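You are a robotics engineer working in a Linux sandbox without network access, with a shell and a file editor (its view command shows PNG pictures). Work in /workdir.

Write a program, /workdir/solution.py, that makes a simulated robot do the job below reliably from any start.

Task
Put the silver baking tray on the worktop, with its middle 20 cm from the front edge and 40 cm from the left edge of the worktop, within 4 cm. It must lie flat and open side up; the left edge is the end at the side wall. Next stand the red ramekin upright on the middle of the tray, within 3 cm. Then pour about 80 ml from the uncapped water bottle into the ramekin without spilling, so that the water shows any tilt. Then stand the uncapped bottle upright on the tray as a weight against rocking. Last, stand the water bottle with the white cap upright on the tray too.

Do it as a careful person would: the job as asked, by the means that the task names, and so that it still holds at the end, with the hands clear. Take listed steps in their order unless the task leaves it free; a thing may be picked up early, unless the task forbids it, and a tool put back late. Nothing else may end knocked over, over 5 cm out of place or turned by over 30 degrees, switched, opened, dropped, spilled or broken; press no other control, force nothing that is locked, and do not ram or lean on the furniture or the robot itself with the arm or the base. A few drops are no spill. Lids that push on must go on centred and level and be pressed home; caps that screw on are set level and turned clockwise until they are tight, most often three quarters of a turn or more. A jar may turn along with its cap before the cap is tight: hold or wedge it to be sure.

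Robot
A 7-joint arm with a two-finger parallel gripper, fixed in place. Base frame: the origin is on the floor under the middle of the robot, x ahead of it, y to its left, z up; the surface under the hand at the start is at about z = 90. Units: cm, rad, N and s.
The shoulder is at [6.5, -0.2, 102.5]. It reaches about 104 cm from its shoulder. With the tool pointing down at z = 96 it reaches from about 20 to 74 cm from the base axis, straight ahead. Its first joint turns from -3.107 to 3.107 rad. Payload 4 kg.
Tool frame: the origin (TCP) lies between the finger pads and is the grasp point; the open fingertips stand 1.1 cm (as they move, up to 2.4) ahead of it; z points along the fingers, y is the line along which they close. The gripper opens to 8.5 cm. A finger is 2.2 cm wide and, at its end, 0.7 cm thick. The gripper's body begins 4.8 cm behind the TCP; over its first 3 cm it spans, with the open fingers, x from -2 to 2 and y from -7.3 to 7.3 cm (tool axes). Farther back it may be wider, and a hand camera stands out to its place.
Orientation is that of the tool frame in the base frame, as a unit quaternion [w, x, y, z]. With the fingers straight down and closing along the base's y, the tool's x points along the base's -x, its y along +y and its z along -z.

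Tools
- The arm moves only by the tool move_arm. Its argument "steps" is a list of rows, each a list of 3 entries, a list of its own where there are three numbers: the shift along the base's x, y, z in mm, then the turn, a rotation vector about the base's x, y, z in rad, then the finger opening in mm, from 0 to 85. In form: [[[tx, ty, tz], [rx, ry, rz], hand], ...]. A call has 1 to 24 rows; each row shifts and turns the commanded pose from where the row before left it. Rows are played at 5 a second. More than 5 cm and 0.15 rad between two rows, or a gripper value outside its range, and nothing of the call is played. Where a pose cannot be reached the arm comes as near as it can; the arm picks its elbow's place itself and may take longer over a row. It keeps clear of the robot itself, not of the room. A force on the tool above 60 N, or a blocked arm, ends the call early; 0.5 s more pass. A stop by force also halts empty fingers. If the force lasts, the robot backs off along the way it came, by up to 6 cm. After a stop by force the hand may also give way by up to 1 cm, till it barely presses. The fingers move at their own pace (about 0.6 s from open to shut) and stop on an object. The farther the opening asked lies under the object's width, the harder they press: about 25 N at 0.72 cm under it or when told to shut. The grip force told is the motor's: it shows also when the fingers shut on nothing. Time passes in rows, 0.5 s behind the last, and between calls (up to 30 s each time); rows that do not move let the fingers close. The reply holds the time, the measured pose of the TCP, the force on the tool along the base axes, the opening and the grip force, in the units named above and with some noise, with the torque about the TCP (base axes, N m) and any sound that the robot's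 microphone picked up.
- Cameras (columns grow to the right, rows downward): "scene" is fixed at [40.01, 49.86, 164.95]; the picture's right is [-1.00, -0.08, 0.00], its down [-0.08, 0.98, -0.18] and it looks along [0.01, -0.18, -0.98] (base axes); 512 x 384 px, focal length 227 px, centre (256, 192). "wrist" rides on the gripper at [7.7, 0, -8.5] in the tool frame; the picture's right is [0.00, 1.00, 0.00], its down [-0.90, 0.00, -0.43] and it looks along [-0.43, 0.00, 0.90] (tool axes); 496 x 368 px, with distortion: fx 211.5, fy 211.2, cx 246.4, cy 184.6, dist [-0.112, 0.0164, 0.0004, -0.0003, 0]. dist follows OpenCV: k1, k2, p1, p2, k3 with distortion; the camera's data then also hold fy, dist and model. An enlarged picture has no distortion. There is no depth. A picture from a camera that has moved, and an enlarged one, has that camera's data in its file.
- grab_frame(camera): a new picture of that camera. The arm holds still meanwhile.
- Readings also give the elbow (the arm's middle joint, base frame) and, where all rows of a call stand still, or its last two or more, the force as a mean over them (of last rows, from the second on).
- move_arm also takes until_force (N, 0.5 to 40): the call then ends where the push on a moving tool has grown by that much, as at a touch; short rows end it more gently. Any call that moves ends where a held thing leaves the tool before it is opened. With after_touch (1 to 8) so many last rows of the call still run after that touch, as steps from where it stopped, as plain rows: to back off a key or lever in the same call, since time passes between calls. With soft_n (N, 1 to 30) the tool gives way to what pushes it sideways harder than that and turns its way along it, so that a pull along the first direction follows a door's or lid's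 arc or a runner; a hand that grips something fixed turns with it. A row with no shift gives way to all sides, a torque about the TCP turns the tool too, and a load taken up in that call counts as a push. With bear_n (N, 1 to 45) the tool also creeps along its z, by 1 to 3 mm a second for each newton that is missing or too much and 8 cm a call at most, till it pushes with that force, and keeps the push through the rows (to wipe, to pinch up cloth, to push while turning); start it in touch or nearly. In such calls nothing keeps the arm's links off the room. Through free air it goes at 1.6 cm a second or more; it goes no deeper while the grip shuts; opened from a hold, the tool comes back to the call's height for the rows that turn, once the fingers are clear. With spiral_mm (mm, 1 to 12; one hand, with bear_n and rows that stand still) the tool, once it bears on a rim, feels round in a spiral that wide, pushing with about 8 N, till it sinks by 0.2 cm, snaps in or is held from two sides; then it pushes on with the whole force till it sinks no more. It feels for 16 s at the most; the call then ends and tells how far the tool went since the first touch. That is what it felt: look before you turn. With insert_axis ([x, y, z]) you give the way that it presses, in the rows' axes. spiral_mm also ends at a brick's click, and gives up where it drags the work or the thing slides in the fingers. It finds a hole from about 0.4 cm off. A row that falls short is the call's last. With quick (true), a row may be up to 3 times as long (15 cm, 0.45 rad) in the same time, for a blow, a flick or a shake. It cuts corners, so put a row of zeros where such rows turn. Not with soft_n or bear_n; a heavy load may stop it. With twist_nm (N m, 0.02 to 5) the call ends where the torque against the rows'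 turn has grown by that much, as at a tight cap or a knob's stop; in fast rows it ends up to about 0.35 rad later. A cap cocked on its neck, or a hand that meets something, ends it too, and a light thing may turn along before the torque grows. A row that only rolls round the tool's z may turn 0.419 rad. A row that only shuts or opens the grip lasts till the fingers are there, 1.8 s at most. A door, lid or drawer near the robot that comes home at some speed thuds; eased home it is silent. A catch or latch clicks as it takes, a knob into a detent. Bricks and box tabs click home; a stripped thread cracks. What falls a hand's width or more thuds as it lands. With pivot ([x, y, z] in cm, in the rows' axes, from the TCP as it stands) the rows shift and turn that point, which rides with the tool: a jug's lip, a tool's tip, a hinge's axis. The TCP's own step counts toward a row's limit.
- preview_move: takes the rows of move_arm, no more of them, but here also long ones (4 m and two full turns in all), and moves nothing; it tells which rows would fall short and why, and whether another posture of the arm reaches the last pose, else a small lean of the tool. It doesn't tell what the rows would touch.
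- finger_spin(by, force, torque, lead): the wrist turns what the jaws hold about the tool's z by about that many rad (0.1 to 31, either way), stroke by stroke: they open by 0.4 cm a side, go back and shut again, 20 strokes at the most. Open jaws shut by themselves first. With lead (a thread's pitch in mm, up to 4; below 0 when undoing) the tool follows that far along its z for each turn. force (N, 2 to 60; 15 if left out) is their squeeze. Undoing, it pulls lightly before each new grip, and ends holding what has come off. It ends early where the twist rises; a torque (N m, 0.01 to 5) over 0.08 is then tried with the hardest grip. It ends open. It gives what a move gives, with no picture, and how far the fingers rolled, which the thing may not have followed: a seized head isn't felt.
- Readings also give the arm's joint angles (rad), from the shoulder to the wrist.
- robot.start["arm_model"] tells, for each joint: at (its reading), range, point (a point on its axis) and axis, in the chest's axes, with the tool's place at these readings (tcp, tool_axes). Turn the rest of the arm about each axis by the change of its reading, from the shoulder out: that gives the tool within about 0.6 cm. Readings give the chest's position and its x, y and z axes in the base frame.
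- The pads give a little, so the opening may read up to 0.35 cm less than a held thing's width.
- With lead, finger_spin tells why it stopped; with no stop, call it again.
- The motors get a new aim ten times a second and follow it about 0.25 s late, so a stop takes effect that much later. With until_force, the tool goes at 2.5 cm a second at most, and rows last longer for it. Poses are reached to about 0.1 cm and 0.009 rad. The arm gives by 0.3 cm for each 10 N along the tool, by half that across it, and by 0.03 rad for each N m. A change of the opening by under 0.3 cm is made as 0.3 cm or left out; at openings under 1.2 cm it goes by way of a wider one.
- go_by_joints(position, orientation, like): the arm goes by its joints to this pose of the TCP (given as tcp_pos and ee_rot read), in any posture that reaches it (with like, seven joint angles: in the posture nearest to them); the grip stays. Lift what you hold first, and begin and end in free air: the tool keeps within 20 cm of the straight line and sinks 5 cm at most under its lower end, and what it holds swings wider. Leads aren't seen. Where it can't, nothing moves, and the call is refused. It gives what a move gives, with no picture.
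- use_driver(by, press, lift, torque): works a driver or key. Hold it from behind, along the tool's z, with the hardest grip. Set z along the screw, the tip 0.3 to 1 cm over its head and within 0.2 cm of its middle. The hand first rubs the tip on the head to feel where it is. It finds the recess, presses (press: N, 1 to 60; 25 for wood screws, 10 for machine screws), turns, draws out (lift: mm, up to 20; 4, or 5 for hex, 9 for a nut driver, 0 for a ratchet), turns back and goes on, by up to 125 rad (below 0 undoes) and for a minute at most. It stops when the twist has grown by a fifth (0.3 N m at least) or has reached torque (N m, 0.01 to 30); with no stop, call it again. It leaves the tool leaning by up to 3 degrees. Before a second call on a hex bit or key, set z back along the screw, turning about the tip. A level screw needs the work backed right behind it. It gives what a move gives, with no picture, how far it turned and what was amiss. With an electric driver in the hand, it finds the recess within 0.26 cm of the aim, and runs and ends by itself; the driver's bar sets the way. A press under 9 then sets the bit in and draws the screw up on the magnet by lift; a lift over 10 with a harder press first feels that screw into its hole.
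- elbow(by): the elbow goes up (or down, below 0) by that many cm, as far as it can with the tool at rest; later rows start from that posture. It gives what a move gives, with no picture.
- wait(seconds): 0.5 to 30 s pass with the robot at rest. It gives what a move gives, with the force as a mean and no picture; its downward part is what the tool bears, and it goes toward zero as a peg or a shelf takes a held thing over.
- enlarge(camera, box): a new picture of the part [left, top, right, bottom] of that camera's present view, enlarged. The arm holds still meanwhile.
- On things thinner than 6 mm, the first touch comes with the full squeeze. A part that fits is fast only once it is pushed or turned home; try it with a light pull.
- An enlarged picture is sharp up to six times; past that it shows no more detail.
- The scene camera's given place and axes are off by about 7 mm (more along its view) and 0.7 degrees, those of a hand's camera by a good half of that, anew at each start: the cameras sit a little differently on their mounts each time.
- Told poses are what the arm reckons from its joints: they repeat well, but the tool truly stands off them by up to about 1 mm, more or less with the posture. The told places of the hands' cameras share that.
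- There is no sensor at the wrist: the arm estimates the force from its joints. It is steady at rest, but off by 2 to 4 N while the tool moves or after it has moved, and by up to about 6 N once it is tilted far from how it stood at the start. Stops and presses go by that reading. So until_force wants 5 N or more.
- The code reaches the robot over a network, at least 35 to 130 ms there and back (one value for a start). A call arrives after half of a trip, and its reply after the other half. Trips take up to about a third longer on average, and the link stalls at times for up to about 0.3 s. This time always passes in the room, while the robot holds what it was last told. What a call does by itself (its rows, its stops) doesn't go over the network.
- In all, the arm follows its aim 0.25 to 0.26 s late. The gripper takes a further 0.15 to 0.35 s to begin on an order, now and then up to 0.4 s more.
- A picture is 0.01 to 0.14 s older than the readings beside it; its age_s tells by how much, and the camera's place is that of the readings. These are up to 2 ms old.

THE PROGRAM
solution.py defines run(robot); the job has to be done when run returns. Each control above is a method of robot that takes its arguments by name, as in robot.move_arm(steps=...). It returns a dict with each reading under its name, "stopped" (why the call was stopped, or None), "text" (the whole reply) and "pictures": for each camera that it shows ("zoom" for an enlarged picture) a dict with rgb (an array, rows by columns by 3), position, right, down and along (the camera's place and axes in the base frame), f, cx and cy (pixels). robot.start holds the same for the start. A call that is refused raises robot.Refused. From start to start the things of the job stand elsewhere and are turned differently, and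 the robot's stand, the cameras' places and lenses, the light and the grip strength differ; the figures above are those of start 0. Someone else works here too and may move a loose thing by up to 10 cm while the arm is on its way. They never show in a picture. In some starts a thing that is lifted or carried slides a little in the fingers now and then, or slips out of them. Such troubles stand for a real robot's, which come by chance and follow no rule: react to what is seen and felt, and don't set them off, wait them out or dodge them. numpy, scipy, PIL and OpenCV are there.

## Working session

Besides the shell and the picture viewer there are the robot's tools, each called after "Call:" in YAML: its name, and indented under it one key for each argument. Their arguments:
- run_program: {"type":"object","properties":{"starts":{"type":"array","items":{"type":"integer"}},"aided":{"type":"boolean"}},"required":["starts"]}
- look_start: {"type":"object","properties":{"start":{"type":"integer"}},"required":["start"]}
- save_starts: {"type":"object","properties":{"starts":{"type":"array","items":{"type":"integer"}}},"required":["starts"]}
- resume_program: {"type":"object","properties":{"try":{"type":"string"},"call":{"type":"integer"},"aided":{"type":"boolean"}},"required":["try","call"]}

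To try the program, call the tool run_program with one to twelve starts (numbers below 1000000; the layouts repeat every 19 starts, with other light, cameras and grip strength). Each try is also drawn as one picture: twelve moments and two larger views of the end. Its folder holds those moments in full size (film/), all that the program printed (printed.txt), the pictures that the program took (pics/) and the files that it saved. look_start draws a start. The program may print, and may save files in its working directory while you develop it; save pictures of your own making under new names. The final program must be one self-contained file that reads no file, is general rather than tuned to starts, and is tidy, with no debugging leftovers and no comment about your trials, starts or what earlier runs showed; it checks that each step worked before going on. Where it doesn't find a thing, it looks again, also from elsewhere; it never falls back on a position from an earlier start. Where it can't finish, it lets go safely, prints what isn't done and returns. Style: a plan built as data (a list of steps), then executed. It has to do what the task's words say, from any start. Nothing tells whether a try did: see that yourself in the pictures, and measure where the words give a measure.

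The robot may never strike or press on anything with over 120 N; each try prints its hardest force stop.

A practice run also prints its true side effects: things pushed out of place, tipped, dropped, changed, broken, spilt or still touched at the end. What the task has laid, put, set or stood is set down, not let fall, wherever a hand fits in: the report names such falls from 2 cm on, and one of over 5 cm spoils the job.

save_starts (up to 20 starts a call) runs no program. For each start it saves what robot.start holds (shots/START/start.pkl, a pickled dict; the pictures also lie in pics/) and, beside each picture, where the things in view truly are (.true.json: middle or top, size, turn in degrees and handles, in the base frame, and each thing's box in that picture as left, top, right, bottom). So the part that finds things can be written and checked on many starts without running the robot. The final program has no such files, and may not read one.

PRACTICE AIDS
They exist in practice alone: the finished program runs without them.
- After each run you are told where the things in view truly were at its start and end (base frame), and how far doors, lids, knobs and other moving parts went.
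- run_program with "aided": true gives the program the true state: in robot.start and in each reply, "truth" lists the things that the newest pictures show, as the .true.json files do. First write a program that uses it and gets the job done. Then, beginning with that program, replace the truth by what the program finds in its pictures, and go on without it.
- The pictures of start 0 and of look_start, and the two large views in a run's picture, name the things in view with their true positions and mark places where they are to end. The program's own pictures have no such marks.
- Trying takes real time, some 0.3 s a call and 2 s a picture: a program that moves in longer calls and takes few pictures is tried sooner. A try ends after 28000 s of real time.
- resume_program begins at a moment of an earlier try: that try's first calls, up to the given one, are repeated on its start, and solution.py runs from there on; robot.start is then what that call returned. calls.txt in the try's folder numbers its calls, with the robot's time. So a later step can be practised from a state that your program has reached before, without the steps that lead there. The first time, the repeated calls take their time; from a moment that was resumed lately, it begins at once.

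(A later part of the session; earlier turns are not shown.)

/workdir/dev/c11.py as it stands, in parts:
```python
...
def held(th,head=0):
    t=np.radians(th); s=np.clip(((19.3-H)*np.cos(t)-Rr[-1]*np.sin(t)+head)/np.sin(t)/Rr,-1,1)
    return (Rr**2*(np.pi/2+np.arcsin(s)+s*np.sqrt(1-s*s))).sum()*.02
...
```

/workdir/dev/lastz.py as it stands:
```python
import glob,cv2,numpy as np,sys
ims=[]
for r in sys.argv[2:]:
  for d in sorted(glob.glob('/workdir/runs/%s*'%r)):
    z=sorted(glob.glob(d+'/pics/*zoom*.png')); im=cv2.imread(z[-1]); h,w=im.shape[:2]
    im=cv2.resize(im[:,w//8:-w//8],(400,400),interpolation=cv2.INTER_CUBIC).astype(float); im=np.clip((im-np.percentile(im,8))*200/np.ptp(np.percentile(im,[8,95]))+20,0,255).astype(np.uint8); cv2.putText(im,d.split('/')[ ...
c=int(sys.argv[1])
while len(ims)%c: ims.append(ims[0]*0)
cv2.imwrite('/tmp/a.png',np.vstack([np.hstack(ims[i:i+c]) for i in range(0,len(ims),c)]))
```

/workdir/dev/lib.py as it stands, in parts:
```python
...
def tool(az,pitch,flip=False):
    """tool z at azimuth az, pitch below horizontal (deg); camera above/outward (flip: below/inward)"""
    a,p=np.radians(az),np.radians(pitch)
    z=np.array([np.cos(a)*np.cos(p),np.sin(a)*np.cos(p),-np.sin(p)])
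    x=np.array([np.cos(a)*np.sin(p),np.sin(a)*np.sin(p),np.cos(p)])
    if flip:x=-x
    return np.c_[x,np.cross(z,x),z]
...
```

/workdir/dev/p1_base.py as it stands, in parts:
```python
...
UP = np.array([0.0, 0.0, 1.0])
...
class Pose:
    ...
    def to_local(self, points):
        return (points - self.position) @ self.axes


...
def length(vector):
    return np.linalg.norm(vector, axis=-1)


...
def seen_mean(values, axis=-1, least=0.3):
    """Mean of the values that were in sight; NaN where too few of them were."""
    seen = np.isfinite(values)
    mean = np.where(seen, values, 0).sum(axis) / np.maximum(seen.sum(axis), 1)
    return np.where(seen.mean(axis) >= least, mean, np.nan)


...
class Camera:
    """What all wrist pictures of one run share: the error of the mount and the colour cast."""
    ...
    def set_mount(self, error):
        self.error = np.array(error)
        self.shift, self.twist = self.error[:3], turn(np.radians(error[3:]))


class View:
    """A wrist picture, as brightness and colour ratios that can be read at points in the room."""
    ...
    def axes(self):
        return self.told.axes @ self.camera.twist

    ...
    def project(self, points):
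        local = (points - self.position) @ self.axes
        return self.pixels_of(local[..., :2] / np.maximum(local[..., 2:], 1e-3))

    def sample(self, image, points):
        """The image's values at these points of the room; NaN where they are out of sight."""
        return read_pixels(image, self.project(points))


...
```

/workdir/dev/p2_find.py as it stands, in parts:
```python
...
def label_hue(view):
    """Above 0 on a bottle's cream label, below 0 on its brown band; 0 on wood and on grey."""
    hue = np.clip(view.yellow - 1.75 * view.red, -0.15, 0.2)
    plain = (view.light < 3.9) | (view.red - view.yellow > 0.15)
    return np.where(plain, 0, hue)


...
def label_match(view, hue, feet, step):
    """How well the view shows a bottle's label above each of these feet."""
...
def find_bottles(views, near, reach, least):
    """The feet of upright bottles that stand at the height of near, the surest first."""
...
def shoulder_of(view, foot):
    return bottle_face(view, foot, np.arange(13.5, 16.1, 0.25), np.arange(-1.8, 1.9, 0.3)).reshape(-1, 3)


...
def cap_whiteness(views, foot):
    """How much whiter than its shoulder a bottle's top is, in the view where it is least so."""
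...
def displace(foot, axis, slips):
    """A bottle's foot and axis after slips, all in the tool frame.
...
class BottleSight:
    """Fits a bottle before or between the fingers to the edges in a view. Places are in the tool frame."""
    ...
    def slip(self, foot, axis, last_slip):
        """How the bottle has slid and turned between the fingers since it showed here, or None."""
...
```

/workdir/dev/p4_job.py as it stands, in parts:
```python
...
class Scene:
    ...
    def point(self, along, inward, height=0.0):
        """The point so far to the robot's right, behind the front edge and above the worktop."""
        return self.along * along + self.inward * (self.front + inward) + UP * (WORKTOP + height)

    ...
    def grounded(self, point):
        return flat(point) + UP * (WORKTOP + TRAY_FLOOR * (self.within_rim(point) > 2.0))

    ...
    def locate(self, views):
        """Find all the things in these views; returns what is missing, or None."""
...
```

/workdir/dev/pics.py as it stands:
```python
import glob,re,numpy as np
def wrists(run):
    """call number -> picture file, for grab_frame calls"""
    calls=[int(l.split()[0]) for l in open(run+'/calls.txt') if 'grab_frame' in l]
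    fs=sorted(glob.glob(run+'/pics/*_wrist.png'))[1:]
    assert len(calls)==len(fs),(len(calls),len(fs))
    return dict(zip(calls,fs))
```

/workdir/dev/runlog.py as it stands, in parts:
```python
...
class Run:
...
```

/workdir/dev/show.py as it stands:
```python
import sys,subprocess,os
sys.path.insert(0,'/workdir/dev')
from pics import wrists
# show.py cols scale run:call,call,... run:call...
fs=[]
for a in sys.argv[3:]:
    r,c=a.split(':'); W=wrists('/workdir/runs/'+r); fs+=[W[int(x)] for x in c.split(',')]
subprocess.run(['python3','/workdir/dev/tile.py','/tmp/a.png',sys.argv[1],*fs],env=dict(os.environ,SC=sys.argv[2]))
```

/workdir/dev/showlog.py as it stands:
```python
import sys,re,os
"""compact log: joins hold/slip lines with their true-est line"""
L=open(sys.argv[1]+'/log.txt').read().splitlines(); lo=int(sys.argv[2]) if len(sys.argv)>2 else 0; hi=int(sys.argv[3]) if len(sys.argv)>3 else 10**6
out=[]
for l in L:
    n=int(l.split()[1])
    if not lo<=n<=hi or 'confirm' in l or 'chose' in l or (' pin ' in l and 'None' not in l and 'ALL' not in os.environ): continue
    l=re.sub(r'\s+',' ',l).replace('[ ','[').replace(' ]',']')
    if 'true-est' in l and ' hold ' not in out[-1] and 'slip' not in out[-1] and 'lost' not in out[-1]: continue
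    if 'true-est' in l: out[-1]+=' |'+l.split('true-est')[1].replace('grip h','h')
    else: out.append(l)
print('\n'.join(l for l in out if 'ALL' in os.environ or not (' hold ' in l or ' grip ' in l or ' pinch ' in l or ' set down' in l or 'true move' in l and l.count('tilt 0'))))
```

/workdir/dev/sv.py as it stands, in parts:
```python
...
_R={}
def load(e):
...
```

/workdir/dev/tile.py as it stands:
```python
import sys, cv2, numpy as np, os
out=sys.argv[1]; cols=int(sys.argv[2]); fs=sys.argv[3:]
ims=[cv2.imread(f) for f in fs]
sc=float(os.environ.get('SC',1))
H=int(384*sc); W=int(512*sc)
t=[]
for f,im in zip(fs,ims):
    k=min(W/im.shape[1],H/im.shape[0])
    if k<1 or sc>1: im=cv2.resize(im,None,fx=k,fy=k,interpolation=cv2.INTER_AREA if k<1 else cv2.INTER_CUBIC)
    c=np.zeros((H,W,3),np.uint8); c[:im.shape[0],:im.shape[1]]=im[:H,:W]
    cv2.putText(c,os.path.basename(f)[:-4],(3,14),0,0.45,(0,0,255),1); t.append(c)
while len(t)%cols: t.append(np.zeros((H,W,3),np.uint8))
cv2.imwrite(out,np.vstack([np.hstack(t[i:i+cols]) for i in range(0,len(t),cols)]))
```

Call:
run_program:
  starts: [200,201,202,203,204,205,206,207,208,209,210,211]
  aided: true

```text
start 200: the program ran to its end; ended at 266 s after 163 calls; force stops 0; side effects: none; picture: runs/039_start200/film.png
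truly, at the start (base frame, cm): baking tray middle [54.4, 43.7, 90.9], turned -44.0 degrees; worktop end top [31.8, 50.2, 90.0], turned -45.0 degrees; ramekin middle [41.9, 17.4, 92.3], turned -130.0 degrees; baking sheet top [54.4, 43.7, 90.4], turned -44.0 degrees; water bottle middle [53.0, 10.1, 99.6], turned 41.0 degrees; water bottle middle [62.9, 4.2, 99.6], turned -154.0 degrees; bottle cap middle [62.9, 4.2, 108.9], turned -154.0 degrees
truly, at the end (base frame, cm): baking tray middle [27.6, 46.2, 90.9], turned -45.0 degrees; worktop end top [31.8, 50.2, 90.0], turned -45.0 degrees; ramekin middle [27.5, 45.7, 92.7], turned -132.0 degrees; baking sheet top [27.6, 46.2, 90.4], turned -45.0 degrees; water bottle middle [39.9, 41.8, 100.0], turned 75.0 degrees; water bottle middle [31.6, 33.3, 100.0], turned -105.0 degrees; bottle cap middle [31.6, 33.3, 109.3], turned -105.0 degrees; dial middle [-0.7, 60.1, 94.8], turned to 0.0 degrees (shut 0.0, open 355.0); kitchen timer middle [-0.7, 60.1, 91.7], turned -30.0 degrees
truly, parts that move: dial turns from 0 (shut) to 355 (open) degrees: 0 at the start, 0 to 0 on the way, 0 at the end; spray bottle trigger turns from 0 (shut) to 20 (open) degrees: -0 at the start, -0 to -0 on the way, -0 at the end; top tool unit drawer slides from 0 (shut) to 475 (open) mm: 0 at the start, 0 to 0 on the way, 0 at the end; microwave timer dial turns from 0 (shut) to 300 (open) degrees: 0 at the start, 0 to 0 on the way, 0 at the end
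poured: tilt 80.0 gives 66, waterline 76, bottle 73

start 201: the program ran to its end; ended at 260 s after 170 calls; force stops 0; side effects: none; picture: runs/039_start201/film.png
truly, at the start (base frame, cm): baking tray middle [50.2, 43.2, 90.9], turned -45.0 degrees; worktop end top [31.8, 50.2, 90.0], turned -45.0 degrees; ramekin middle [38.0, 19.9, 92.3], turned 146.0 degrees; baking sheet top [50.2, 43.2, 90.4], turned -45.0 degrees; water bottle middle [46.0, 9.5, 99.6], turned 20.0 degrees; water bottle middle [59.9, 4.5, 99.6], turned 62.0 degrees; bottle cap middle [59.9, 4.5, 108.9], turned 62.0 degrees
truly, at the end (base frame, cm): baking tray middle [28.3, 45.6, 90.9], turned -46.0 degrees; worktop end top [31.8, 50.2, 90.0], turned -45.0 degrees; ramekin middle [28.7, 45.4, 92.7], turned 143.0 degrees; baking sheet top [28.3, 45.6, 90.4], turned -46.0 degrees; water bottle middle [41.0, 41.2, 100.0], turned 47.0 degrees; water bottle middle [32.6, 32.8, 100.0], turned 111.0 degrees; bottle cap middle [32.6, 32.8, 109.3], turned 111.0 degrees; dial middle [-0.7, 60.1, 94.8], turned to 0.0 degrees (shut 0.0, open 355.0)
truly, parts that move: dial turns from 0 (shut) to 355 (open) degrees: 0 at the start, 0 to 0 on the way, 0 at the end; spray bottle trigger turns from 0 (shut) to 20 (open) degrees: -0 at the start, -0 to -0 on the way, -0 at the end; top tool unit drawer slides from 0 (shut) to 475 (open) mm: 0 at the start, 0 to 0 on the way, 0 at the end; microwave timer dial turns from 0 (shut) to 300 (open) degrees: 0 at the start, 0 to 0 on the way, 0 at the end; microwave power dial turns from 0 (shut) to 180 (open) degrees: 180 at the start, 180 to 180 on the way, 180 at the end; second tool unit drawer slides from 0 (shut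) to 475 (open) mm: 0 at the start, 0 to 0 on the way, 0 at the end
poured: tilt 80.5 gives 72, waterline 81, bottle 82

start 202: the program ran to its end; ended at 259 s after 167 calls; force stops 0; side effects: none; picture: runs/039_start202/film.png
truly, at the start (base frame, cm): baking tray middle [49.8, 48.9, 90.9], turned 136.0 degrees; worktop end top [28.3, 53.8, 90.0], turned -45.0 degrees; ramekin middle [40.4, 22.1, 92.3], turned -133.0 degrees; baking sheet top [49.8, 48.9, 90.4], turned 136.0 degrees; water bottle middle [46.9, 11.4, 99.6], turned -117.0 degrees; water bottle middle [58.8, 9.3, 99.6], turned -175.0 degrees; bottle cap middle [58.8, 9.3, 108.9], turned -175.0 degrees; bottle cap middle [62.2, -5.6, 90.7], turned -45.0 degrees
truly, at the end (base frame, cm): baking tray middle [24.1, 49.5, 90.9], turned 135.0 degrees; worktop end top [28.3, 53.8, 90.0], turned -45.0 degrees; ramekin middle [24.1, 49.1, 92.7], turned -129.0 degrees; baking sheet top [24.1, 49.5, 90.4], turned 135.0 degrees; water bottle middle [36.6, 44.9, 100.0], turned -88.0 degrees; water bottle middle [28.3, 36.4, 100.0], turned -126.0 degrees; bottle cap middle [28.3, 36.4, 109.3], turned -126.0 degrees; dial middle [-4.3, 63.6, 94.8], turned to 0.0 degrees (shut 0.0, open 355.0)
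truly, parts that move: dial turns from 0 (shut) to 355 (open) degrees: 0 at the start, 0 to 0 on the way, 0 at the end; top tool unit drawer slides from 0 (shut) to 475 (open) mm: 0 at the start, 0 to 0 on the way, 0 at the end; microwave timer dial turns from 0 (shut) to 300 (open) degrees: 0 at the start, 0 to 0 on the way, 0 at the end
poured: tilt 80.7 gives 76, waterline 81, bottle 86

start 203: the program ran to its end; ended at 272 s after 169 calls; force stops 0; side effects: none; picture: runs/039_start203/film.png
truly, at the start (base frame, cm): baking tray middle [36.7, 51.4, 90.9], turned -46.0 degrees; worktop end top [24.7, 57.3, 90.0], turned -45.0 degrees; ramekin middle [33.2, 26.2, 92.3], turned -45.0 degrees; baking sheet top [36.7, 51.4, 90.4], turned -46.0 degrees; water bottle middle [46.5, 20.2, 99.6], turned 101.0 degrees; water bottle middle [60.9, 12.7, 99.6], turned -123.0 degrees; bottle cap middle [60.9, 12.7, 108.9], turned -123.0 degrees
truly, at the end (base frame, cm): baking tray middle [20.6, 52.9, 90.9], turned -45.0 degrees; ramekin middle [20.6, 52.4, 92.7], turned -44.0 degrees; baking sheet top [20.6, 52.9, 90.4], turned -45.0 degrees; water bottle middle [33.2, 48.5, 100.0], turned 125.0 degrees; water bottle middle [25.1, 39.9, 100.0], turned -71.0 degrees; bottle cap middle [25.1, 39.9, 109.3], turned -71.0 degrees; dial middle [-7.8, 67.2, 94.8], turned to 0.0 degrees (shut 0.0, open 355.0)
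truly, parts that move: right tin cupboard door turns from 0 (shut) to 85 (open) degrees: 0 at the start, 0 to 0 on the way, 0 at the end; dial turns from 0 (shut) to 355 (open) degrees: 0 at the start, 0 to 0 on the way, 0 at the end; top tool unit drawer slides from 0 (shut) to 475 (open) mm: 0 at the start, 0 to 0 on the way, 0 at the end; microwave timer dial turns from 0 (shut) to 300 (open) degrees: 0 at the start, 0 to 0 on the way, 0 at the end; second tool unit drawer slides from 0 (shut) to 475 (open) mm: 0 at the start, 0 to 0 on the way, 0 at the end
poured: tilt 80.3 gives 70, waterline 82, bottle 82

start 204: the program ran to its end; ended at 251 s after 165 calls; force stops 0; side effects: none; picture: runs/039_start204/film.png
truly, at the start (base frame, cm): baking tray middle [50.2, 50.2, 90.9], turned -45.0 degrees; worktop end top [31.8, 57.3, 90.0], turned -45.0 degrees; ramekin middle [38.9, 23.8, 92.3], turned 14.0 degrees; baking sheet top [50.2, 50.2, 90.4], turned -45.0 degrees; water bottle middle [46.8, 16.0, 99.6], turned 126.0 degrees; water bottle middle [61.8, 21.1, 99.6], turned -45.0 degrees; dial middle [-0.7, 67.2, 94.8], turned to 0.0 degrees (shut 0.0, open 355.0)
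truly, at the end (base frame, cm): baking tray middle [27.5, 53.0, 90.9], turned -45.0 degrees; worktop end top [31.8, 57.3, 90.0], turned -45.0 degrees; ramekin middle [27.5, 52.7, 92.7], turned 18.0 degrees; baking sheet top [27.5, 53.0, 90.4], turned -45.0 degrees; water bottle middle [39.8, 48.7, 100.0], turned 151.0 degrees; water bottle middle [31.8, 39.8, 100.0], turned -12.0 degrees; bottle cap middle [31.8, 39.8, 109.3], turned -12.0 degrees; dial middle [-0.7, 67.2, 94.8], turned to 0.0 degrees (shut 0.0, open 355.0); kitchen timer middle [-0.7, 67.2, 91.7], turned -30.0 degrees
truly, parts that move: dial turns from 0 (shut) to 355 (open) degrees: 0 at the start, 0 to 0 on the way, 0 at the end; top tool unit drawer slides from 0 (shut) to 475 (open) mm: 0 at the start, 0 to 0 on the way, 0 at the end; microwave timer dial turns from 0 (shut) to 300 (open) degrees: 0 at the start, 0 to 0 on the way, 0 at the end
poured: tilt 80.7 gives 76, waterline 82, bottle 82

start 205: the program ran to its end; ended at 264 s after 169 calls; force stops 0; side effects: none; picture: runs/039_start205/film.png
truly, at the start (base frame, cm): baking tray middle [44.5, 50.1, 90.9], turned -45.0 degrees; worktop end top [28.3, 53.8, 90.0], turned -45.0 degrees; ramekin middle [34.1, 20.9, 92.3], turned 173.0 degrees; baking sheet top [44.5, 50.1, 90.4], turned -45.0 degrees; water bottle middle [47.4, 7.7, 99.6], turned 60.0 degrees; water bottle middle [62.6, 8.6, 99.6], turned 97.0 degrees; bottle cap middle [62.6, 8.6, 108.9], turned 97.0 degrees; bottle cap middle [62.2, -5.6, 90.7], turned -45.0 degrees
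truly, at the end (base frame, cm): baking tray middle [24.2, 49.7, 90.9], turned -45.0 degrees; worktop end top [28.3, 53.8, 90.0], turned -45.0 degrees; ramekin middle [24.6, 49.2, 92.7], turned -179.0 degrees; baking sheet top [24.2, 49.7, 90.4], turned -45.0 degrees; water bottle middle [36.8, 45.5, 100.0], turned 95.0 degrees; water bottle middle [28.8, 36.7, 100.0], turned 138.0 degrees; bottle cap middle [28.8, 36.7, 109.3], turned 138.0 degrees; dial middle [-4.3, 63.6, 94.8], turned to 0.0 degrees (shut 0.0, open 355.0)
truly, parts that move: dial turns from 0 (shut) to 355 (open) degrees: 0 at the start, 0 to 0 on the way, 0 at the end; top tool unit drawer slides from 0 (shut) to 475 (open) mm: 0 at the start, 0 to 0 on the way, 0 at the end; microwave timer dial turns from 0 (shut) to 300 (open) degrees: 0 at the start, 0 to 0 on the way, 0 at the end; microwave power dial turns from 0 (shut) to 180 (open) degrees: 180 at the start, 180 to 180 on the way, 180 at the end
! slip 0.68 [-0.09  0.19  2.34]
poured: tilt 80.2 gives 69, waterline 77, bottle 76
! slip 0.64 [-0.31  0.13  0.81]

start 206: the program ran to its end; ended at 274 s after 176 calls; force stops 0; side effects: none; picture: runs/039_start206/film.png
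truly, at the start (base frame, cm): baking tray middle [43.1, 43.1, 90.9], turned -45.0 degrees; worktop end top [24.7, 50.2, 90.0], turned -45.0 degrees; ramekin middle [28.7, 14.7, 92.3], turned -132.0 degrees; baking sheet top [43.1, 43.1, 90.4], turned -45.0 degrees; water bottle middle [46.9, 4.7, 99.6], turned 145.0 degrees; water bottle middle [55.6, -0.9, 99.6], turned -146.0 degrees; dial middle [-7.8, 60.1, 94.8], turned to 0.0 degrees (shut 0.0, open 355.0); kitchen timer middle [-7.8, 60.1, 91.7], turned -30.0 degrees
truly, at the end (base frame, cm): baking tray middle [20.4, 46.0, 90.9], turned -45.0 degrees; worktop end top [24.7, 50.2, 90.0], turned -45.0 degrees; ramekin middle [20.4, 45.9, 92.7], turned -130.0 degrees; baking sheet top [20.4, 46.0, 90.4], turned -45.0 degrees; water bottle middle [32.9, 41.9, 100.0], turned -169.0 degrees; water bottle middle [24.6, 33.1, 100.0], turned -85.0 degrees; bottle cap middle [24.6, 33.1, 109.3], turned -85.0 degrees; dial middle [-7.8, 60.1, 94.8], turned to 0.0 degrees (shut 0.0, open 355.0); kitchen timer middle [-7.8, 60.1, 91.7], turned -30.0 degrees
truly, parts that move: dial turns from 0 (shut) to 355 (open) degrees: 0 at the start, 0 to 0 on the way, 0 at the end; top tool unit drawer slides from 0 (shut) to 475 (open) mm: 0 at the start, 0 to 0 on the way, 0 at the end; microwave timer dial turns from 0 (shut) to 300 (open) degrees: 0 at the start, 0 to 0 on the way, 0 at the end; microwave power dial turns from 0 (shut) to 180 (open) degrees: 180 at the start, 180 to 180 on the way, 180 at the end; second tool unit drawer slides from 0 (shut) to 475 (open) mm: 0 at the start, 0 to 0 on the way, 0 at the end
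poured: tilt 80.6 gives 76, waterline 76, bottle 79

start 207: the program ran to its end; ended at 256 s after 162 calls; force stops 0; side effects: none; picture: runs/039_start207/film.png
truly, at the start (base frame, cm): baking tray middle [50.2, 43.2, 90.9], turned -45.0 degrees; worktop end top [31.8, 50.2, 90.0], turned -45.0 degrees; ramekin middle [42.0, 18.3, 92.3], turned -150.0 degrees; baking sheet top [50.2, 43.2, 90.4], turned -45.0 degrees; water bottle middle [46.0, 4.8, 99.6], turned -112.0 degrees; water bottle middle [59.1, 14.2, 99.6], turned 10.0 degrees; bottle cap middle [59.1, 14.2, 108.9], turned 10.0 degrees; dial middle [-0.7, 60.1, 94.8], turned to 0.0 degrees (shut 0.0, open 355.0); kitchen timer middle [-0.7, 60.1, 91.7], turned -30.0 degrees
truly, at the end (base frame, cm): baking tray middle [27.5, 46.1, 90.9], turned -45.0 degrees; worktop end top [31.8, 50.2, 90.0], turned -45.0 degrees; ramekin middle [27.4, 45.7, 92.7], turned -150.0 degrees; baking sheet top [27.5, 46.1, 90.4], turned -45.0 degrees; water bottle middle [39.7, 41.7, 100.0], turned -79.0 degrees; water bottle middle [31.6, 33.0, 100.0], turned 51.0 degrees; bottle cap middle [31.6, 33.0, 109.3], turned 51.0 degrees; dial middle [-0.7, 60.1, 94.8], turned to 0.0 degrees (shut 0.0, open 355.0); kitchen timer middle [-0.7, 60.1, 91.7], turned -30.0 degrees
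truly, parts that move: dial turns from 0 (shut) to 355 (open) degrees: 0 at the start, 0 to 0 on the way, 0 at the end; top tool unit drawer slides from 0 (shut) to 475 (open) mm: 0 at the start, 0 to 0 on the way, 0 at the end; microwave timer dial turns from 0 (shut) to 300 (open) degrees: 0 at the start, 0 to 0 on the way, 0 at the end
poured: tilt 80.7 gives 77, waterline 78, bottle 82

start 208: the program ran to its end; ended at 328 s after 212 calls; force stops 0; side effects: none; picture: runs/039_start208/film.png
truly, at the start (base frame, cm): baking tray middle [46.7, 46.7, 90.9], turned -45.0 degrees; worktop end top [28.3, 53.8, 90.0], turned -45.0 degrees; ramekin middle [34.2, 19.8, 92.3], turned 101.0 degrees; baking sheet top [46.7, 46.7, 90.4], turned -45.0 degrees; water bottle middle [48.6, 17.3, 99.6], turned -23.0 degrees; water bottle middle [64.1, 5.0, 99.6], turned -134.0 degrees; bottle cap middle [64.1, 5.0, 108.9], turned -134.0 degrees; bottle cap middle [62.2, -5.6, 90.7], turned -45.0 degrees
truly, at the end (base frame, cm): baking tray middle [23.9, 49.6, 90.9], turned -45.0 degrees; worktop end top [28.3, 53.8, 90.0], turned -45.0 degrees; ramekin middle [23.9, 49.4, 92.7], turned 100.0 degrees; baking sheet top [23.9, 49.6, 90.4], turned -45.0 degrees; water bottle middle [36.4, 45.4, 100.0], turned 8.0 degrees; water bottle middle [28.4, 36.6, 100.0], turned -86.0 degrees; bottle cap middle [28.4, 36.6, 109.3], turned -86.0 degrees; dial middle [-4.3, 63.6, 94.8], turned to 0.0 degrees (shut 0.0, open 355.0); kitchen timer middle [-4.3, 63.6, 91.7], turned -30.0 degrees
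truly, parts that move: dial turns from 0 (shut) to 355 (open) degrees: 0 at the start, 0 to 0 on the way, 0 at the end; microwave timer dial turns from 0 (shut) to 300 (open) degrees: 0 at the start, 0 to 0 on the way, 0 at the end; top tool unit drawer slides from 0 (shut) to 475 (open) mm: 0 at the start, 0 to 0 on the way, 0 at the end
Skipped a view: the arm found no way there (it found no way there; nothing moved)
! slip 0.48 [-3.79  1.22 11.59]
! lost 0.43
! lost 0.43
Could not yet pour 80 ml into the ramekin: the uncapped bottle is not where it should be in the fingers
poured: tilt 81.0 gives 82, waterline 82, bottle 84
! slip 0.69 [-0.56  0.31  2.16]

start 209: the program ran to its end; ended at 270 s after 172 calls; force stops 0; side effects: none; picture: runs/039_start209/film.png
truly, at the start (base frame, cm): baking tray middle [46.6, 53.8, 90.9], turned -45.0 degrees; worktop end top [28.3, 60.8, 90.0], turned -45.0 degrees; ramekin middle [39.4, 33.2, 92.3], turned -135.0 degrees; baking sheet top [46.6, 53.8, 90.4], turned -45.0 degrees; water bottle middle [49.5, 9.5, 99.6], turned 172.0 degrees; water bottle middle [64.8, 12.0, 99.6], turned 117.0 degrees; bottle cap middle [64.8, 12.0, 108.9], turned 117.0 degrees; bottle cap middle [62.2, 1.4, 90.7], turned -45.0 degrees
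truly, at the end (base frame, cm): baking tray middle [24.1, 56.7, 90.9], turned -45.0 degrees; worktop end top [28.3, 60.8, 90.0], turned -45.0 degrees; ramekin middle [24.1, 56.4, 92.7], turned -138.0 degrees; baking sheet top [24.1, 56.7, 90.4], turned -45.0 degrees; water bottle middle [36.6, 52.4, 100.0], turned -150.0 degrees; water bottle middle [28.6, 43.6, 100.0], turned 168.0 degrees; bottle cap middle [28.6, 43.6, 109.3], turned 168.0 degrees; dial middle [-4.3, 70.7, 94.8], turned to 0.0 degrees (shut 0.0, open 355.0); kitchen timer middle [-4.3, 70.7, 91.7], turned -30.0 degrees
truly, parts that move: dial turns from 0 (shut) to 355 (open) degrees: 0 at the start, 0 to 0 on the way, 0 at the end; spray bottle trigger turns from 0 (shut) to 20 (open) degrees: -0 at the start, -0 to -0 on the way, -0 at the end; top tool unit drawer slides from 0 (shut) to 475 (open) mm: 0 at the start, 0 to 0 on the way, 0 at the end; microwave timer dial turns from 0 (shut) to 300 (open) degrees: 0 at the start, 0 to 0 on the way, 0 at the end; microwave power dial turns from 0 (shut) to 180 (open) degrees: 180 at the start, 180 to 180 on the way, 180 at the end
! slip 0.72 [-0.59  0.22  2.3 ]
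poured: tilt 80.3 gives 70, waterline 76, bottle 75
! slip 0.72 [-0.36  0.27  1.7 ]

start 210: the program ran to its end; ended at 273 s after 169 calls; force stops 0; side effects: none; picture: runs/039_start210/film.png
truly, at the start (base frame, cm): baking tray middle [49.7, 46.2, 90.9], turned 135.0 degrees; worktop end top [28.3, 53.8, 90.0], turned -45.0 degrees; ramekin middle [36.3, 18.1, 92.3], turned -132.0 degrees; baking sheet top [49.7, 46.2, 90.4], turned 135.0 degrees; water bottle middle [47.6, 12.3, 99.6], turned 137.0 degrees; water bottle middle [60.4, 7.4, 99.6], turned 64.0 degrees; bottle cap middle [60.4, 7.4, 108.9], turned 64.0 degrees; bottle cap middle [62.2, -5.6, 90.7], turned -45.0 degrees
truly, at the end (base frame, cm): baking tray middle [24.0, 49.8, 90.9], turned 135.0 degrees; worktop end top [28.3, 53.8, 90.0], turned -45.0 degrees; ramekin middle [24.2, 49.5, 92.7], turned -126.0 degrees; baking sheet top [24.0, 49.8, 90.4], turned 135.0 degrees; water bottle middle [36.3, 45.6, 100.0], turned 165.0 degrees; water bottle middle [28.4, 36.7, 100.0], turned 117.0 degrees; bottle cap middle [28.4, 36.7, 109.3], turned 117.0 degrees; dial middle [-4.3, 63.6, 94.8], turned to 0.0 degrees (shut 0.0, open 355.0); kitchen timer middle [-4.3, 63.6, 91.7], turned -30.0 degrees
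truly, parts that move: dial turns from 0 (shut) to 355 (open) degrees: 0 at the start, 0 to 0 on the way, 0 at the end; top tool unit drawer slides from 0 (shut) to 475 (open) mm: 0 at the start, 0 to 0 on the way, 0 at the end; microwave timer dial turns from 0 (shut) to 300 (open) degrees: 0 at the start, 0 to 0 on the way, 0 at the end
! slip 0.72 [-0.14  0.32  3.02]
poured: tilt 80.8 gives 78, waterline 81, bottle 85

start 211: the program ran to its end; ended at 269 s after 177 calls; force stops 0; side effects: none; picture: runs/039_start211/film.png
truly, at the start (base frame, cm): baking tray middle [43.1, 43.2, 90.9], turned -45.0 degrees; worktop end top [24.7, 50.2, 90.0], turned -45.0 degrees; ramekin middle [39.3, 16.7, 92.3], turned 148.0 degrees; baking sheet top [43.1, 43.2, 90.4], turned -45.0 degrees; water bottle middle [43.2, 4.3, 99.6], turned -115.0 degrees; water bottle middle [56.2, 5.7, 99.6], turned 23.0 degrees; bottle cap middle [56.2, 5.7, 108.9], turned 23.0 degrees
truly, at the end (base frame, cm): baking tray middle [20.5, 45.9, 90.9], turned -45.0 degrees; worktop end top [24.7, 50.2, 90.0], turned -45.0 degrees; ramekin middle [20.3, 45.7, 92.7], turned 146.0 degrees; baking sheet top [20.5, 45.9, 90.4], turned -45.0 degrees; water bottle middle [32.9, 41.8, 100.0], turned -76.0 degrees; water bottle middle [24.9, 32.9, 100.0], turned 76.0 degrees; bottle cap middle [24.9, 32.9, 109.3], turned 76.0 degrees; dial middle [-7.8, 60.1, 94.8], turned to 0.0 degrees (shut 0.0, open 355.0); kitchen timer middle [-7.8, 60.1, 91.7], turned -30.0 degrees
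truly, parts that move: dial turns from 0 (shut) to 355 (open) degrees: 0 at the start, 0 to 0 on the way, 0 at the end; top tool unit drawer slides from 0 (shut) to 475 (open) mm: 0 at the start, 0 to 0 on the way, 0 at the end; microwave timer dial turns from 0 (shut) to 300 (open) degrees: 0 at the start, 0 to 0 on the way, 0 at the end
! survey misses the two bottles
poured: tilt 80.6 gives 75, waterline 84, bottle 83
! survey misses the two bottles
```

```bash
cd /workdir; python3 dev/lastz.py 4 039; python3 -c "
import cv2;a=cv2.imread('/tmp/a.png');cv2.imwrite('/tmp/a.png',cv2.resize(a,None,fx=.75,fy=.75,interpolation=cv2.INTER_AREA))"; python3 dev/showlog.py runs/039_start208 55 100 | cut -c1-150
```

```text
 132 69 ! slip 0.48 [-3.79 1.22 11.59] | [-0.05 0.42 -0.06] tilt 9 est 11.5 h 12.6
 137 73 ! lost 0.43 | [-0.04 0.39 -0.1] tilt 2 est 0.0 h 12.7
 140 75 ! lost 0.43 | [-0.03 0.43 -0.13] tilt 2 est 0.4 h 12.7
 140 75 trouble: the uncapped bottle is not where it should be in the fingers
 169 85 survey 2 tray [23.92 49.46] -44.7 [23.87 49.82] [48.75 17.17] [64.38 5.04] [0.72 0.68] 0.30
 169 85 pour 80 ml into the ramekin
```

View /tmp/a.png

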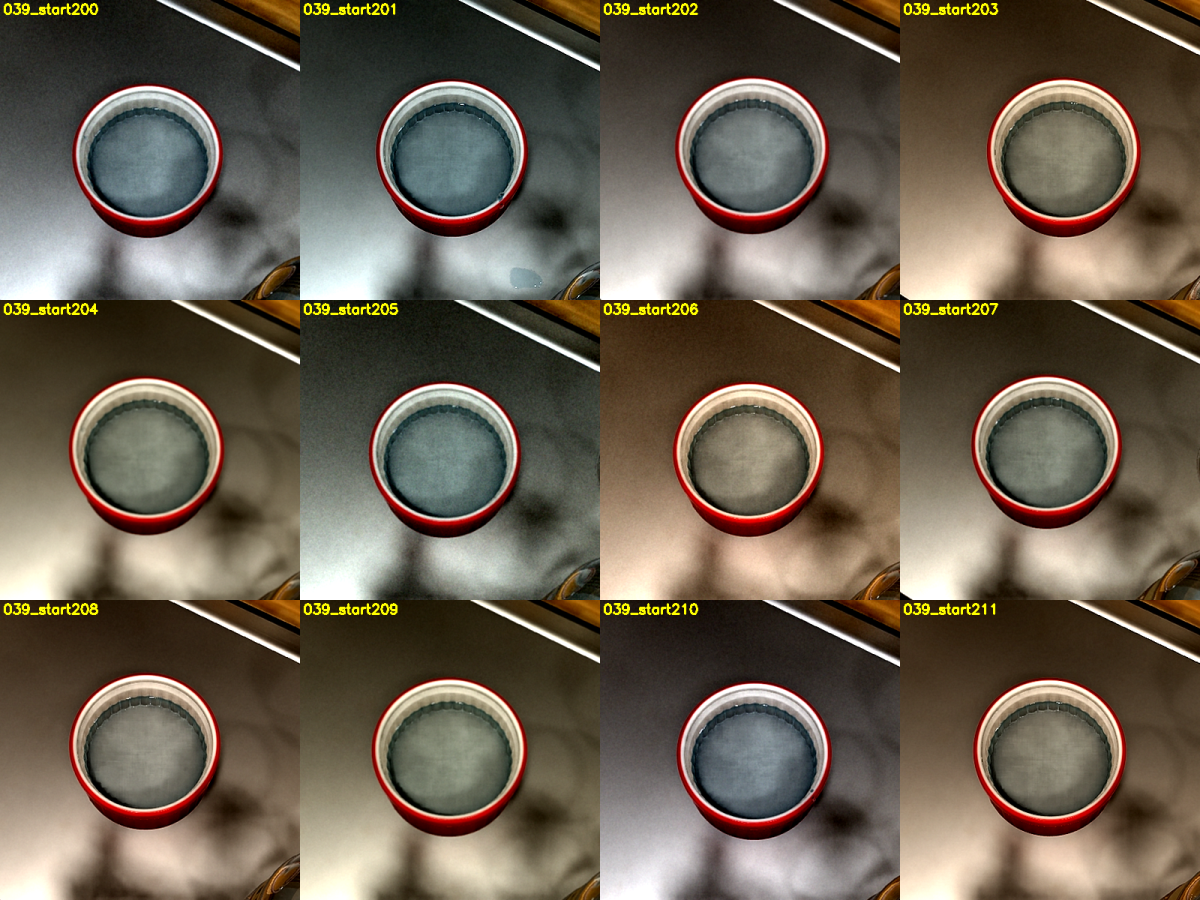

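```bash
cd /workdir; grep -n "survey" runs/039_start211/log.txt runs/034_start777777/log.txt | cut -c1-170; python3 dev/show.py 3 0.85 039_start208:67,69,73; cat dev/runlog.py
```

```text
runs/039_start211/log.txt:2:   36  11 survey 2 tray [43.06 42.84] -44.7 [39.31 16.68] [43.26  4.27] [56.46  5.69] [0.67 0.65] 0.41
runs/039_start211/log.txt:8:   75  26 survey 2 tray [20.42 45.62] -44.8 [39.27 16.68] [43.27  4.3 ] [56.48  5.64] [0.67 0.66] 0.41
runs/039_start211/log.txt:19:  117  47 ! survey misses the two bottles
runs/039_start211/log.txt:20:  119  49 survey 3 tray [20.49 45.61] -44.9 [20.2  46.08] [43.29  4.33] [56.4   5.69] [0.68 0.66 0.49] 0.29
runs/039_start211/log.txt:97:  200 132 ! survey misses the two bottles
runs/039_start211/log.txt:98:  203 134 survey 3 tray [20.52 45.64] -44.7 [20.23 46.05] [32.94 42.11] [56.43  5.68] [0.68 0.66 0.45] 0.30
runs/039_start211/log.txt:129:  262 174 survey 2 tray [20.52 45.69] -45.1 [20.34 45.91] [32.95 42.08] [25.03 34.2 ] [0.72 0.66] 0.34
runs/034_start777777/log.txt:2:   34  11 survey 2 tray [49.84 48.78] -43.6 [40.35 22.25] [47.05 11.56] [58.95  9.5 ] [0.59 0.58] 0.34
runs/034_start777777/log.txt:8:   73  26 survey 2 tray [23.79 49.42] -44.4 [40.37 22.25] [47.04 11.57] [58.97  9.49] [0.6  0.58] 0.34
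runs/034_start777777/log.txt:19:  117  47 survey 2 tray [23.79 49.43] -44.5 [23.83 49.71] [47.04 11.62] [59.    9.59] [0.59 0.58] 0.30
runs/034_start777777/log.txt:116:  216 150 ! survey misses the two bottles
runs/034_start777777/log.txt:117:  219 152 survey 3 tray [23.87 49.46] -44.4 [23.81 49.84] [36.2  46.18] [58.94  9.52] [0.62 0.58 0.44] 0.25
runs/034_start777777/log.txt:148:  279 192 survey 2 tray [23.82 49.45] -44.4 [23.89 49.56] [36.25 45.99] [28.45 37.04] [0.67 0.61] 0.31
import re,numpy as np,viz,sys
from pics import wrists
from p4_job import *
np.set_printoptions(precision=2,suppress=True,linewidth=200,floatmode='fixed',sign=' ')
class Run:
        s.path=path; s.W=wrists(path); s.log=open(path+'/log.txt').read().splitlines()
        l=[x for x in s.log if 'worktop' in x][0]
        s.cam=Camera(); s.cam.set_mount([float(x) for x in re.search(r'array\(\[(.*?)\]',l).group(1).split(',')])
        first=[path+'/pics/000_wrist.png']+[s.W[k] for k in sorted(s.W) if k<=int(l.split()[1])]
        balance_colours(s.cam,[View(viz.load(f),s.cam) for f in first])
    def view(s,n,mask=True): return View(viz.load(s.W[n]),s.cam,mask)
    def calls(s,word): return [int(l.split()[1]) for l in s.log if word in l]
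```

View /tmp/a.png

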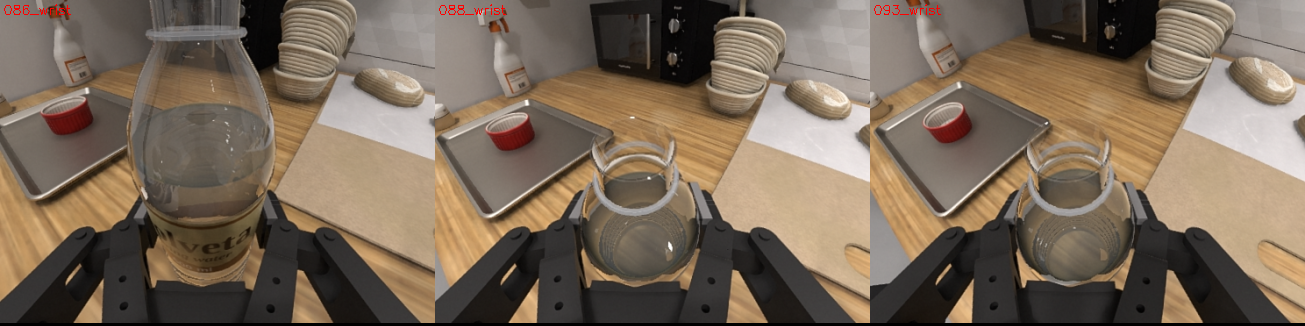

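```bash
cd /workdir/dev; cat > h1.py <<'E'
import sys,glob,pickle,warnings; sys.path.insert(0,'/workdir/dev'); warnings.simplefilter('ignore')
from p4_job import *
np.set_printoptions(precision=2,suppress=True,linewidth=200)
from multiprocessing import Pool
def items():
  for d in sorted(glob.glob('/workdir/runs/02[89]*')+glob.glob('/workdir/runs/0[3-9]*')):
    try: f=open(d+'/held.pkl','rb')
    except: continue
    try:
        while 1:
            h=pickle.load(f)
            if h['first']: first=h; continue
            if np.abs(h['slip'][[0,1,3]]/[1.2,.8,6]).max()>1 or abs(Pose(*h['tool']).to_local(np.array(h['truth']['centre']))-h['foot']-9.65*displace(*h['seen'],h['slip'])[1]).max()>.8: yield d[-14:],h,first
    except EOFError: pass
def one(a):
    tag,h,first=a; cam=Camera(); cam.set_mount(h['cam'][0]); cam.cast=h['cam'][1]; tool=Pose(*h['tool']); s=BottleSight(View(h['pic'],cam,False),tool,h['name']=='capped')
    got=[]; ref=s.refine
    def spy(*a): r=ref(*a); got.append(r); return r
    s.refine=spy; s.slip(*h['seen'],np.zeros(5)); slip,q=max(got,key=lambda r:r[1])
    rival=max([r[1] for r in got if np.abs((r[0]-slip)[[0,1,3]]/[.8,.8,6]).max()>1],default=0)
    foot,ax=displace(first['foot'],UP@first['tool'][1],slip); e=tool.to_local(np.array(h['truth']['centre']))-foot-9.65*ax
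    return '%s:%d %s q %.2f rival %.2f slip %s err %.2f tilt %d est %.0f'%(tag,h['n'],h['name'],q,rival,slip[[0,1,3]],length(e),h['truth']['tilt'],np.degrees(np.arccos((tool.axes@ax)[2])))
if __name__=='__main__': print('\n'.join(Pool(2).map(one,list(items()))))
E
python3 h1.py
```

```text
ns/029_start59:170 capped q 0.52 rival 0.20 slip [-2.67  0.06 -0.15] err 0.46 tilt 0 est 1
ns/029_start59:172 capped q 0.55 rival 0.36 slip [-2.68  0.06  0.  ] err 0.50 tilt 0 est 1
ns/030_start58:61 uncapped q 0.64 rival 0.52 slip [-3.47  0.24 -0.28] err 0.17 tilt 0 est nan
ns/030_start58:63 uncapped q 0.66 rival 0.42 slip [-3.47  0.24 -0.25] err 0.27 tilt 0 est nan
ns/030_start68:133 uncapped q 0.62 rival 0.43 slip [-0.82  0.76  6.65] err 0.03 tilt 3 est 3
ns/030_start68:135 uncapped q 0.63 rival 0.45 slip [-0.8   0.77  6.74] err 0.08 tilt 0 est nan
ns/030_start68:137 uncapped q 0.63 rival 0.43 slip [-0.81  0.77  6.69] err 0.05 tilt 0 est 1
s/039_start208:69 uncapped q 0.48 rival 0.40 slip [-3.79  1.22 11.59] err 0.43 tilt 9 est 11
s/039_start208:71 uncapped q 0.45 rival 0.41 slip [-3.83  1.21 11.6 ] err 0.41 tilt 2 est nan
s/039_start208:73 uncapped q 0.43 rival 0.41 slip [-3.99  0.97 12.83] err 0.72 tilt 2 est 1
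s/039_start208:75 uncapped q 0.43 rival 0.41 slip [-3.7   0.96 15.45] err 1.03 tilt 2 est 4
```

```bash
cd /workdir/dev; cat > s9.py <<'E'
from sv import *
import warnings; warnings.simplefilter('ignore')
ims=[]
for a in sys.argv[1:]:
    r,n=a.split(':'); tag,sc,V,_=load(('run','/workdir/runs/'+r,int(n),None)); mid=sc.point(10,15); print(tag,sc.locate(V))
    F=find_bottles(V,mid,55,.36)
    for f,s in zip(F,find_bottles.dbg): c=cap_whiteness(V,sc.grounded(f)); print('  ',f[:2],'%.2f'%s,'cap',cap_whiteness.dbg,'shoulder',np.array([seen_mean(v.sample(v.red+v.yellow,shoulder_of(v,f))) for v in V]),'label',np.array([label_match(v,cv2.GaussianBlur(label_hue(v),(0,0),.6),f,.2) for v in V]))
    R=_R['/workdir/runs/'+r] if 0 else Run('/workdir/runs/'+r)
    for k,v in zip(sorted(k for k in R.W if k<=int(n))[-2:],V):
        im=cv2.imread(R.W[k])
        for f in F: cv2.circle(im,tuple(v.project(f+UP*10.5).astype(int).tolist()),3,(0,0,255),-1); cv2.circle(im,tuple(v.project(f+UP*19.6).astype(int).tolist()),2,(255,0,0),-1)
        ims.append(im)
cv2.imwrite('/tmp/a.png',np.vstack([np.hstack(ims[i:i+2]) for i in range(0,len(ims),2)]))
E
python3 s9.py 039_start211:47 034_start777777:150
```

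```text
39_start211:47 the two bottles
   [ 22.54  30.11] 0.74 cap [-0.20 -0.57] shoulder [ 0.03  0.13] label [ 0.08  0.78]
   [ 43.26   4.34] 0.68 cap [ 0.34  0.08] shoulder [ 0.27  0.15] label [ 0.77  0.63]
   [ 56.43   5.66] 0.65 cap [ 0.93  0.79] shoulder [ 0.17  0.15] label [ 0.57  0.71]
start777777:150 the two bottles
   [ 26.16  33.99] 0.67 cap [-0.21 -0.48] shoulder [-0.04  0.08] label [ 0.13  0.71]
   [ 36.26  46.06] 0.60 cap [ 0.04 -0.29] shoulder [ 0.06  0.29] label [ 0.60  0.61]
   [ 58.90   9.50] 0.57 cap [ 0.91  0.89] shoulder [ 0.21  0.20] label [ 0.58  0.56]
```

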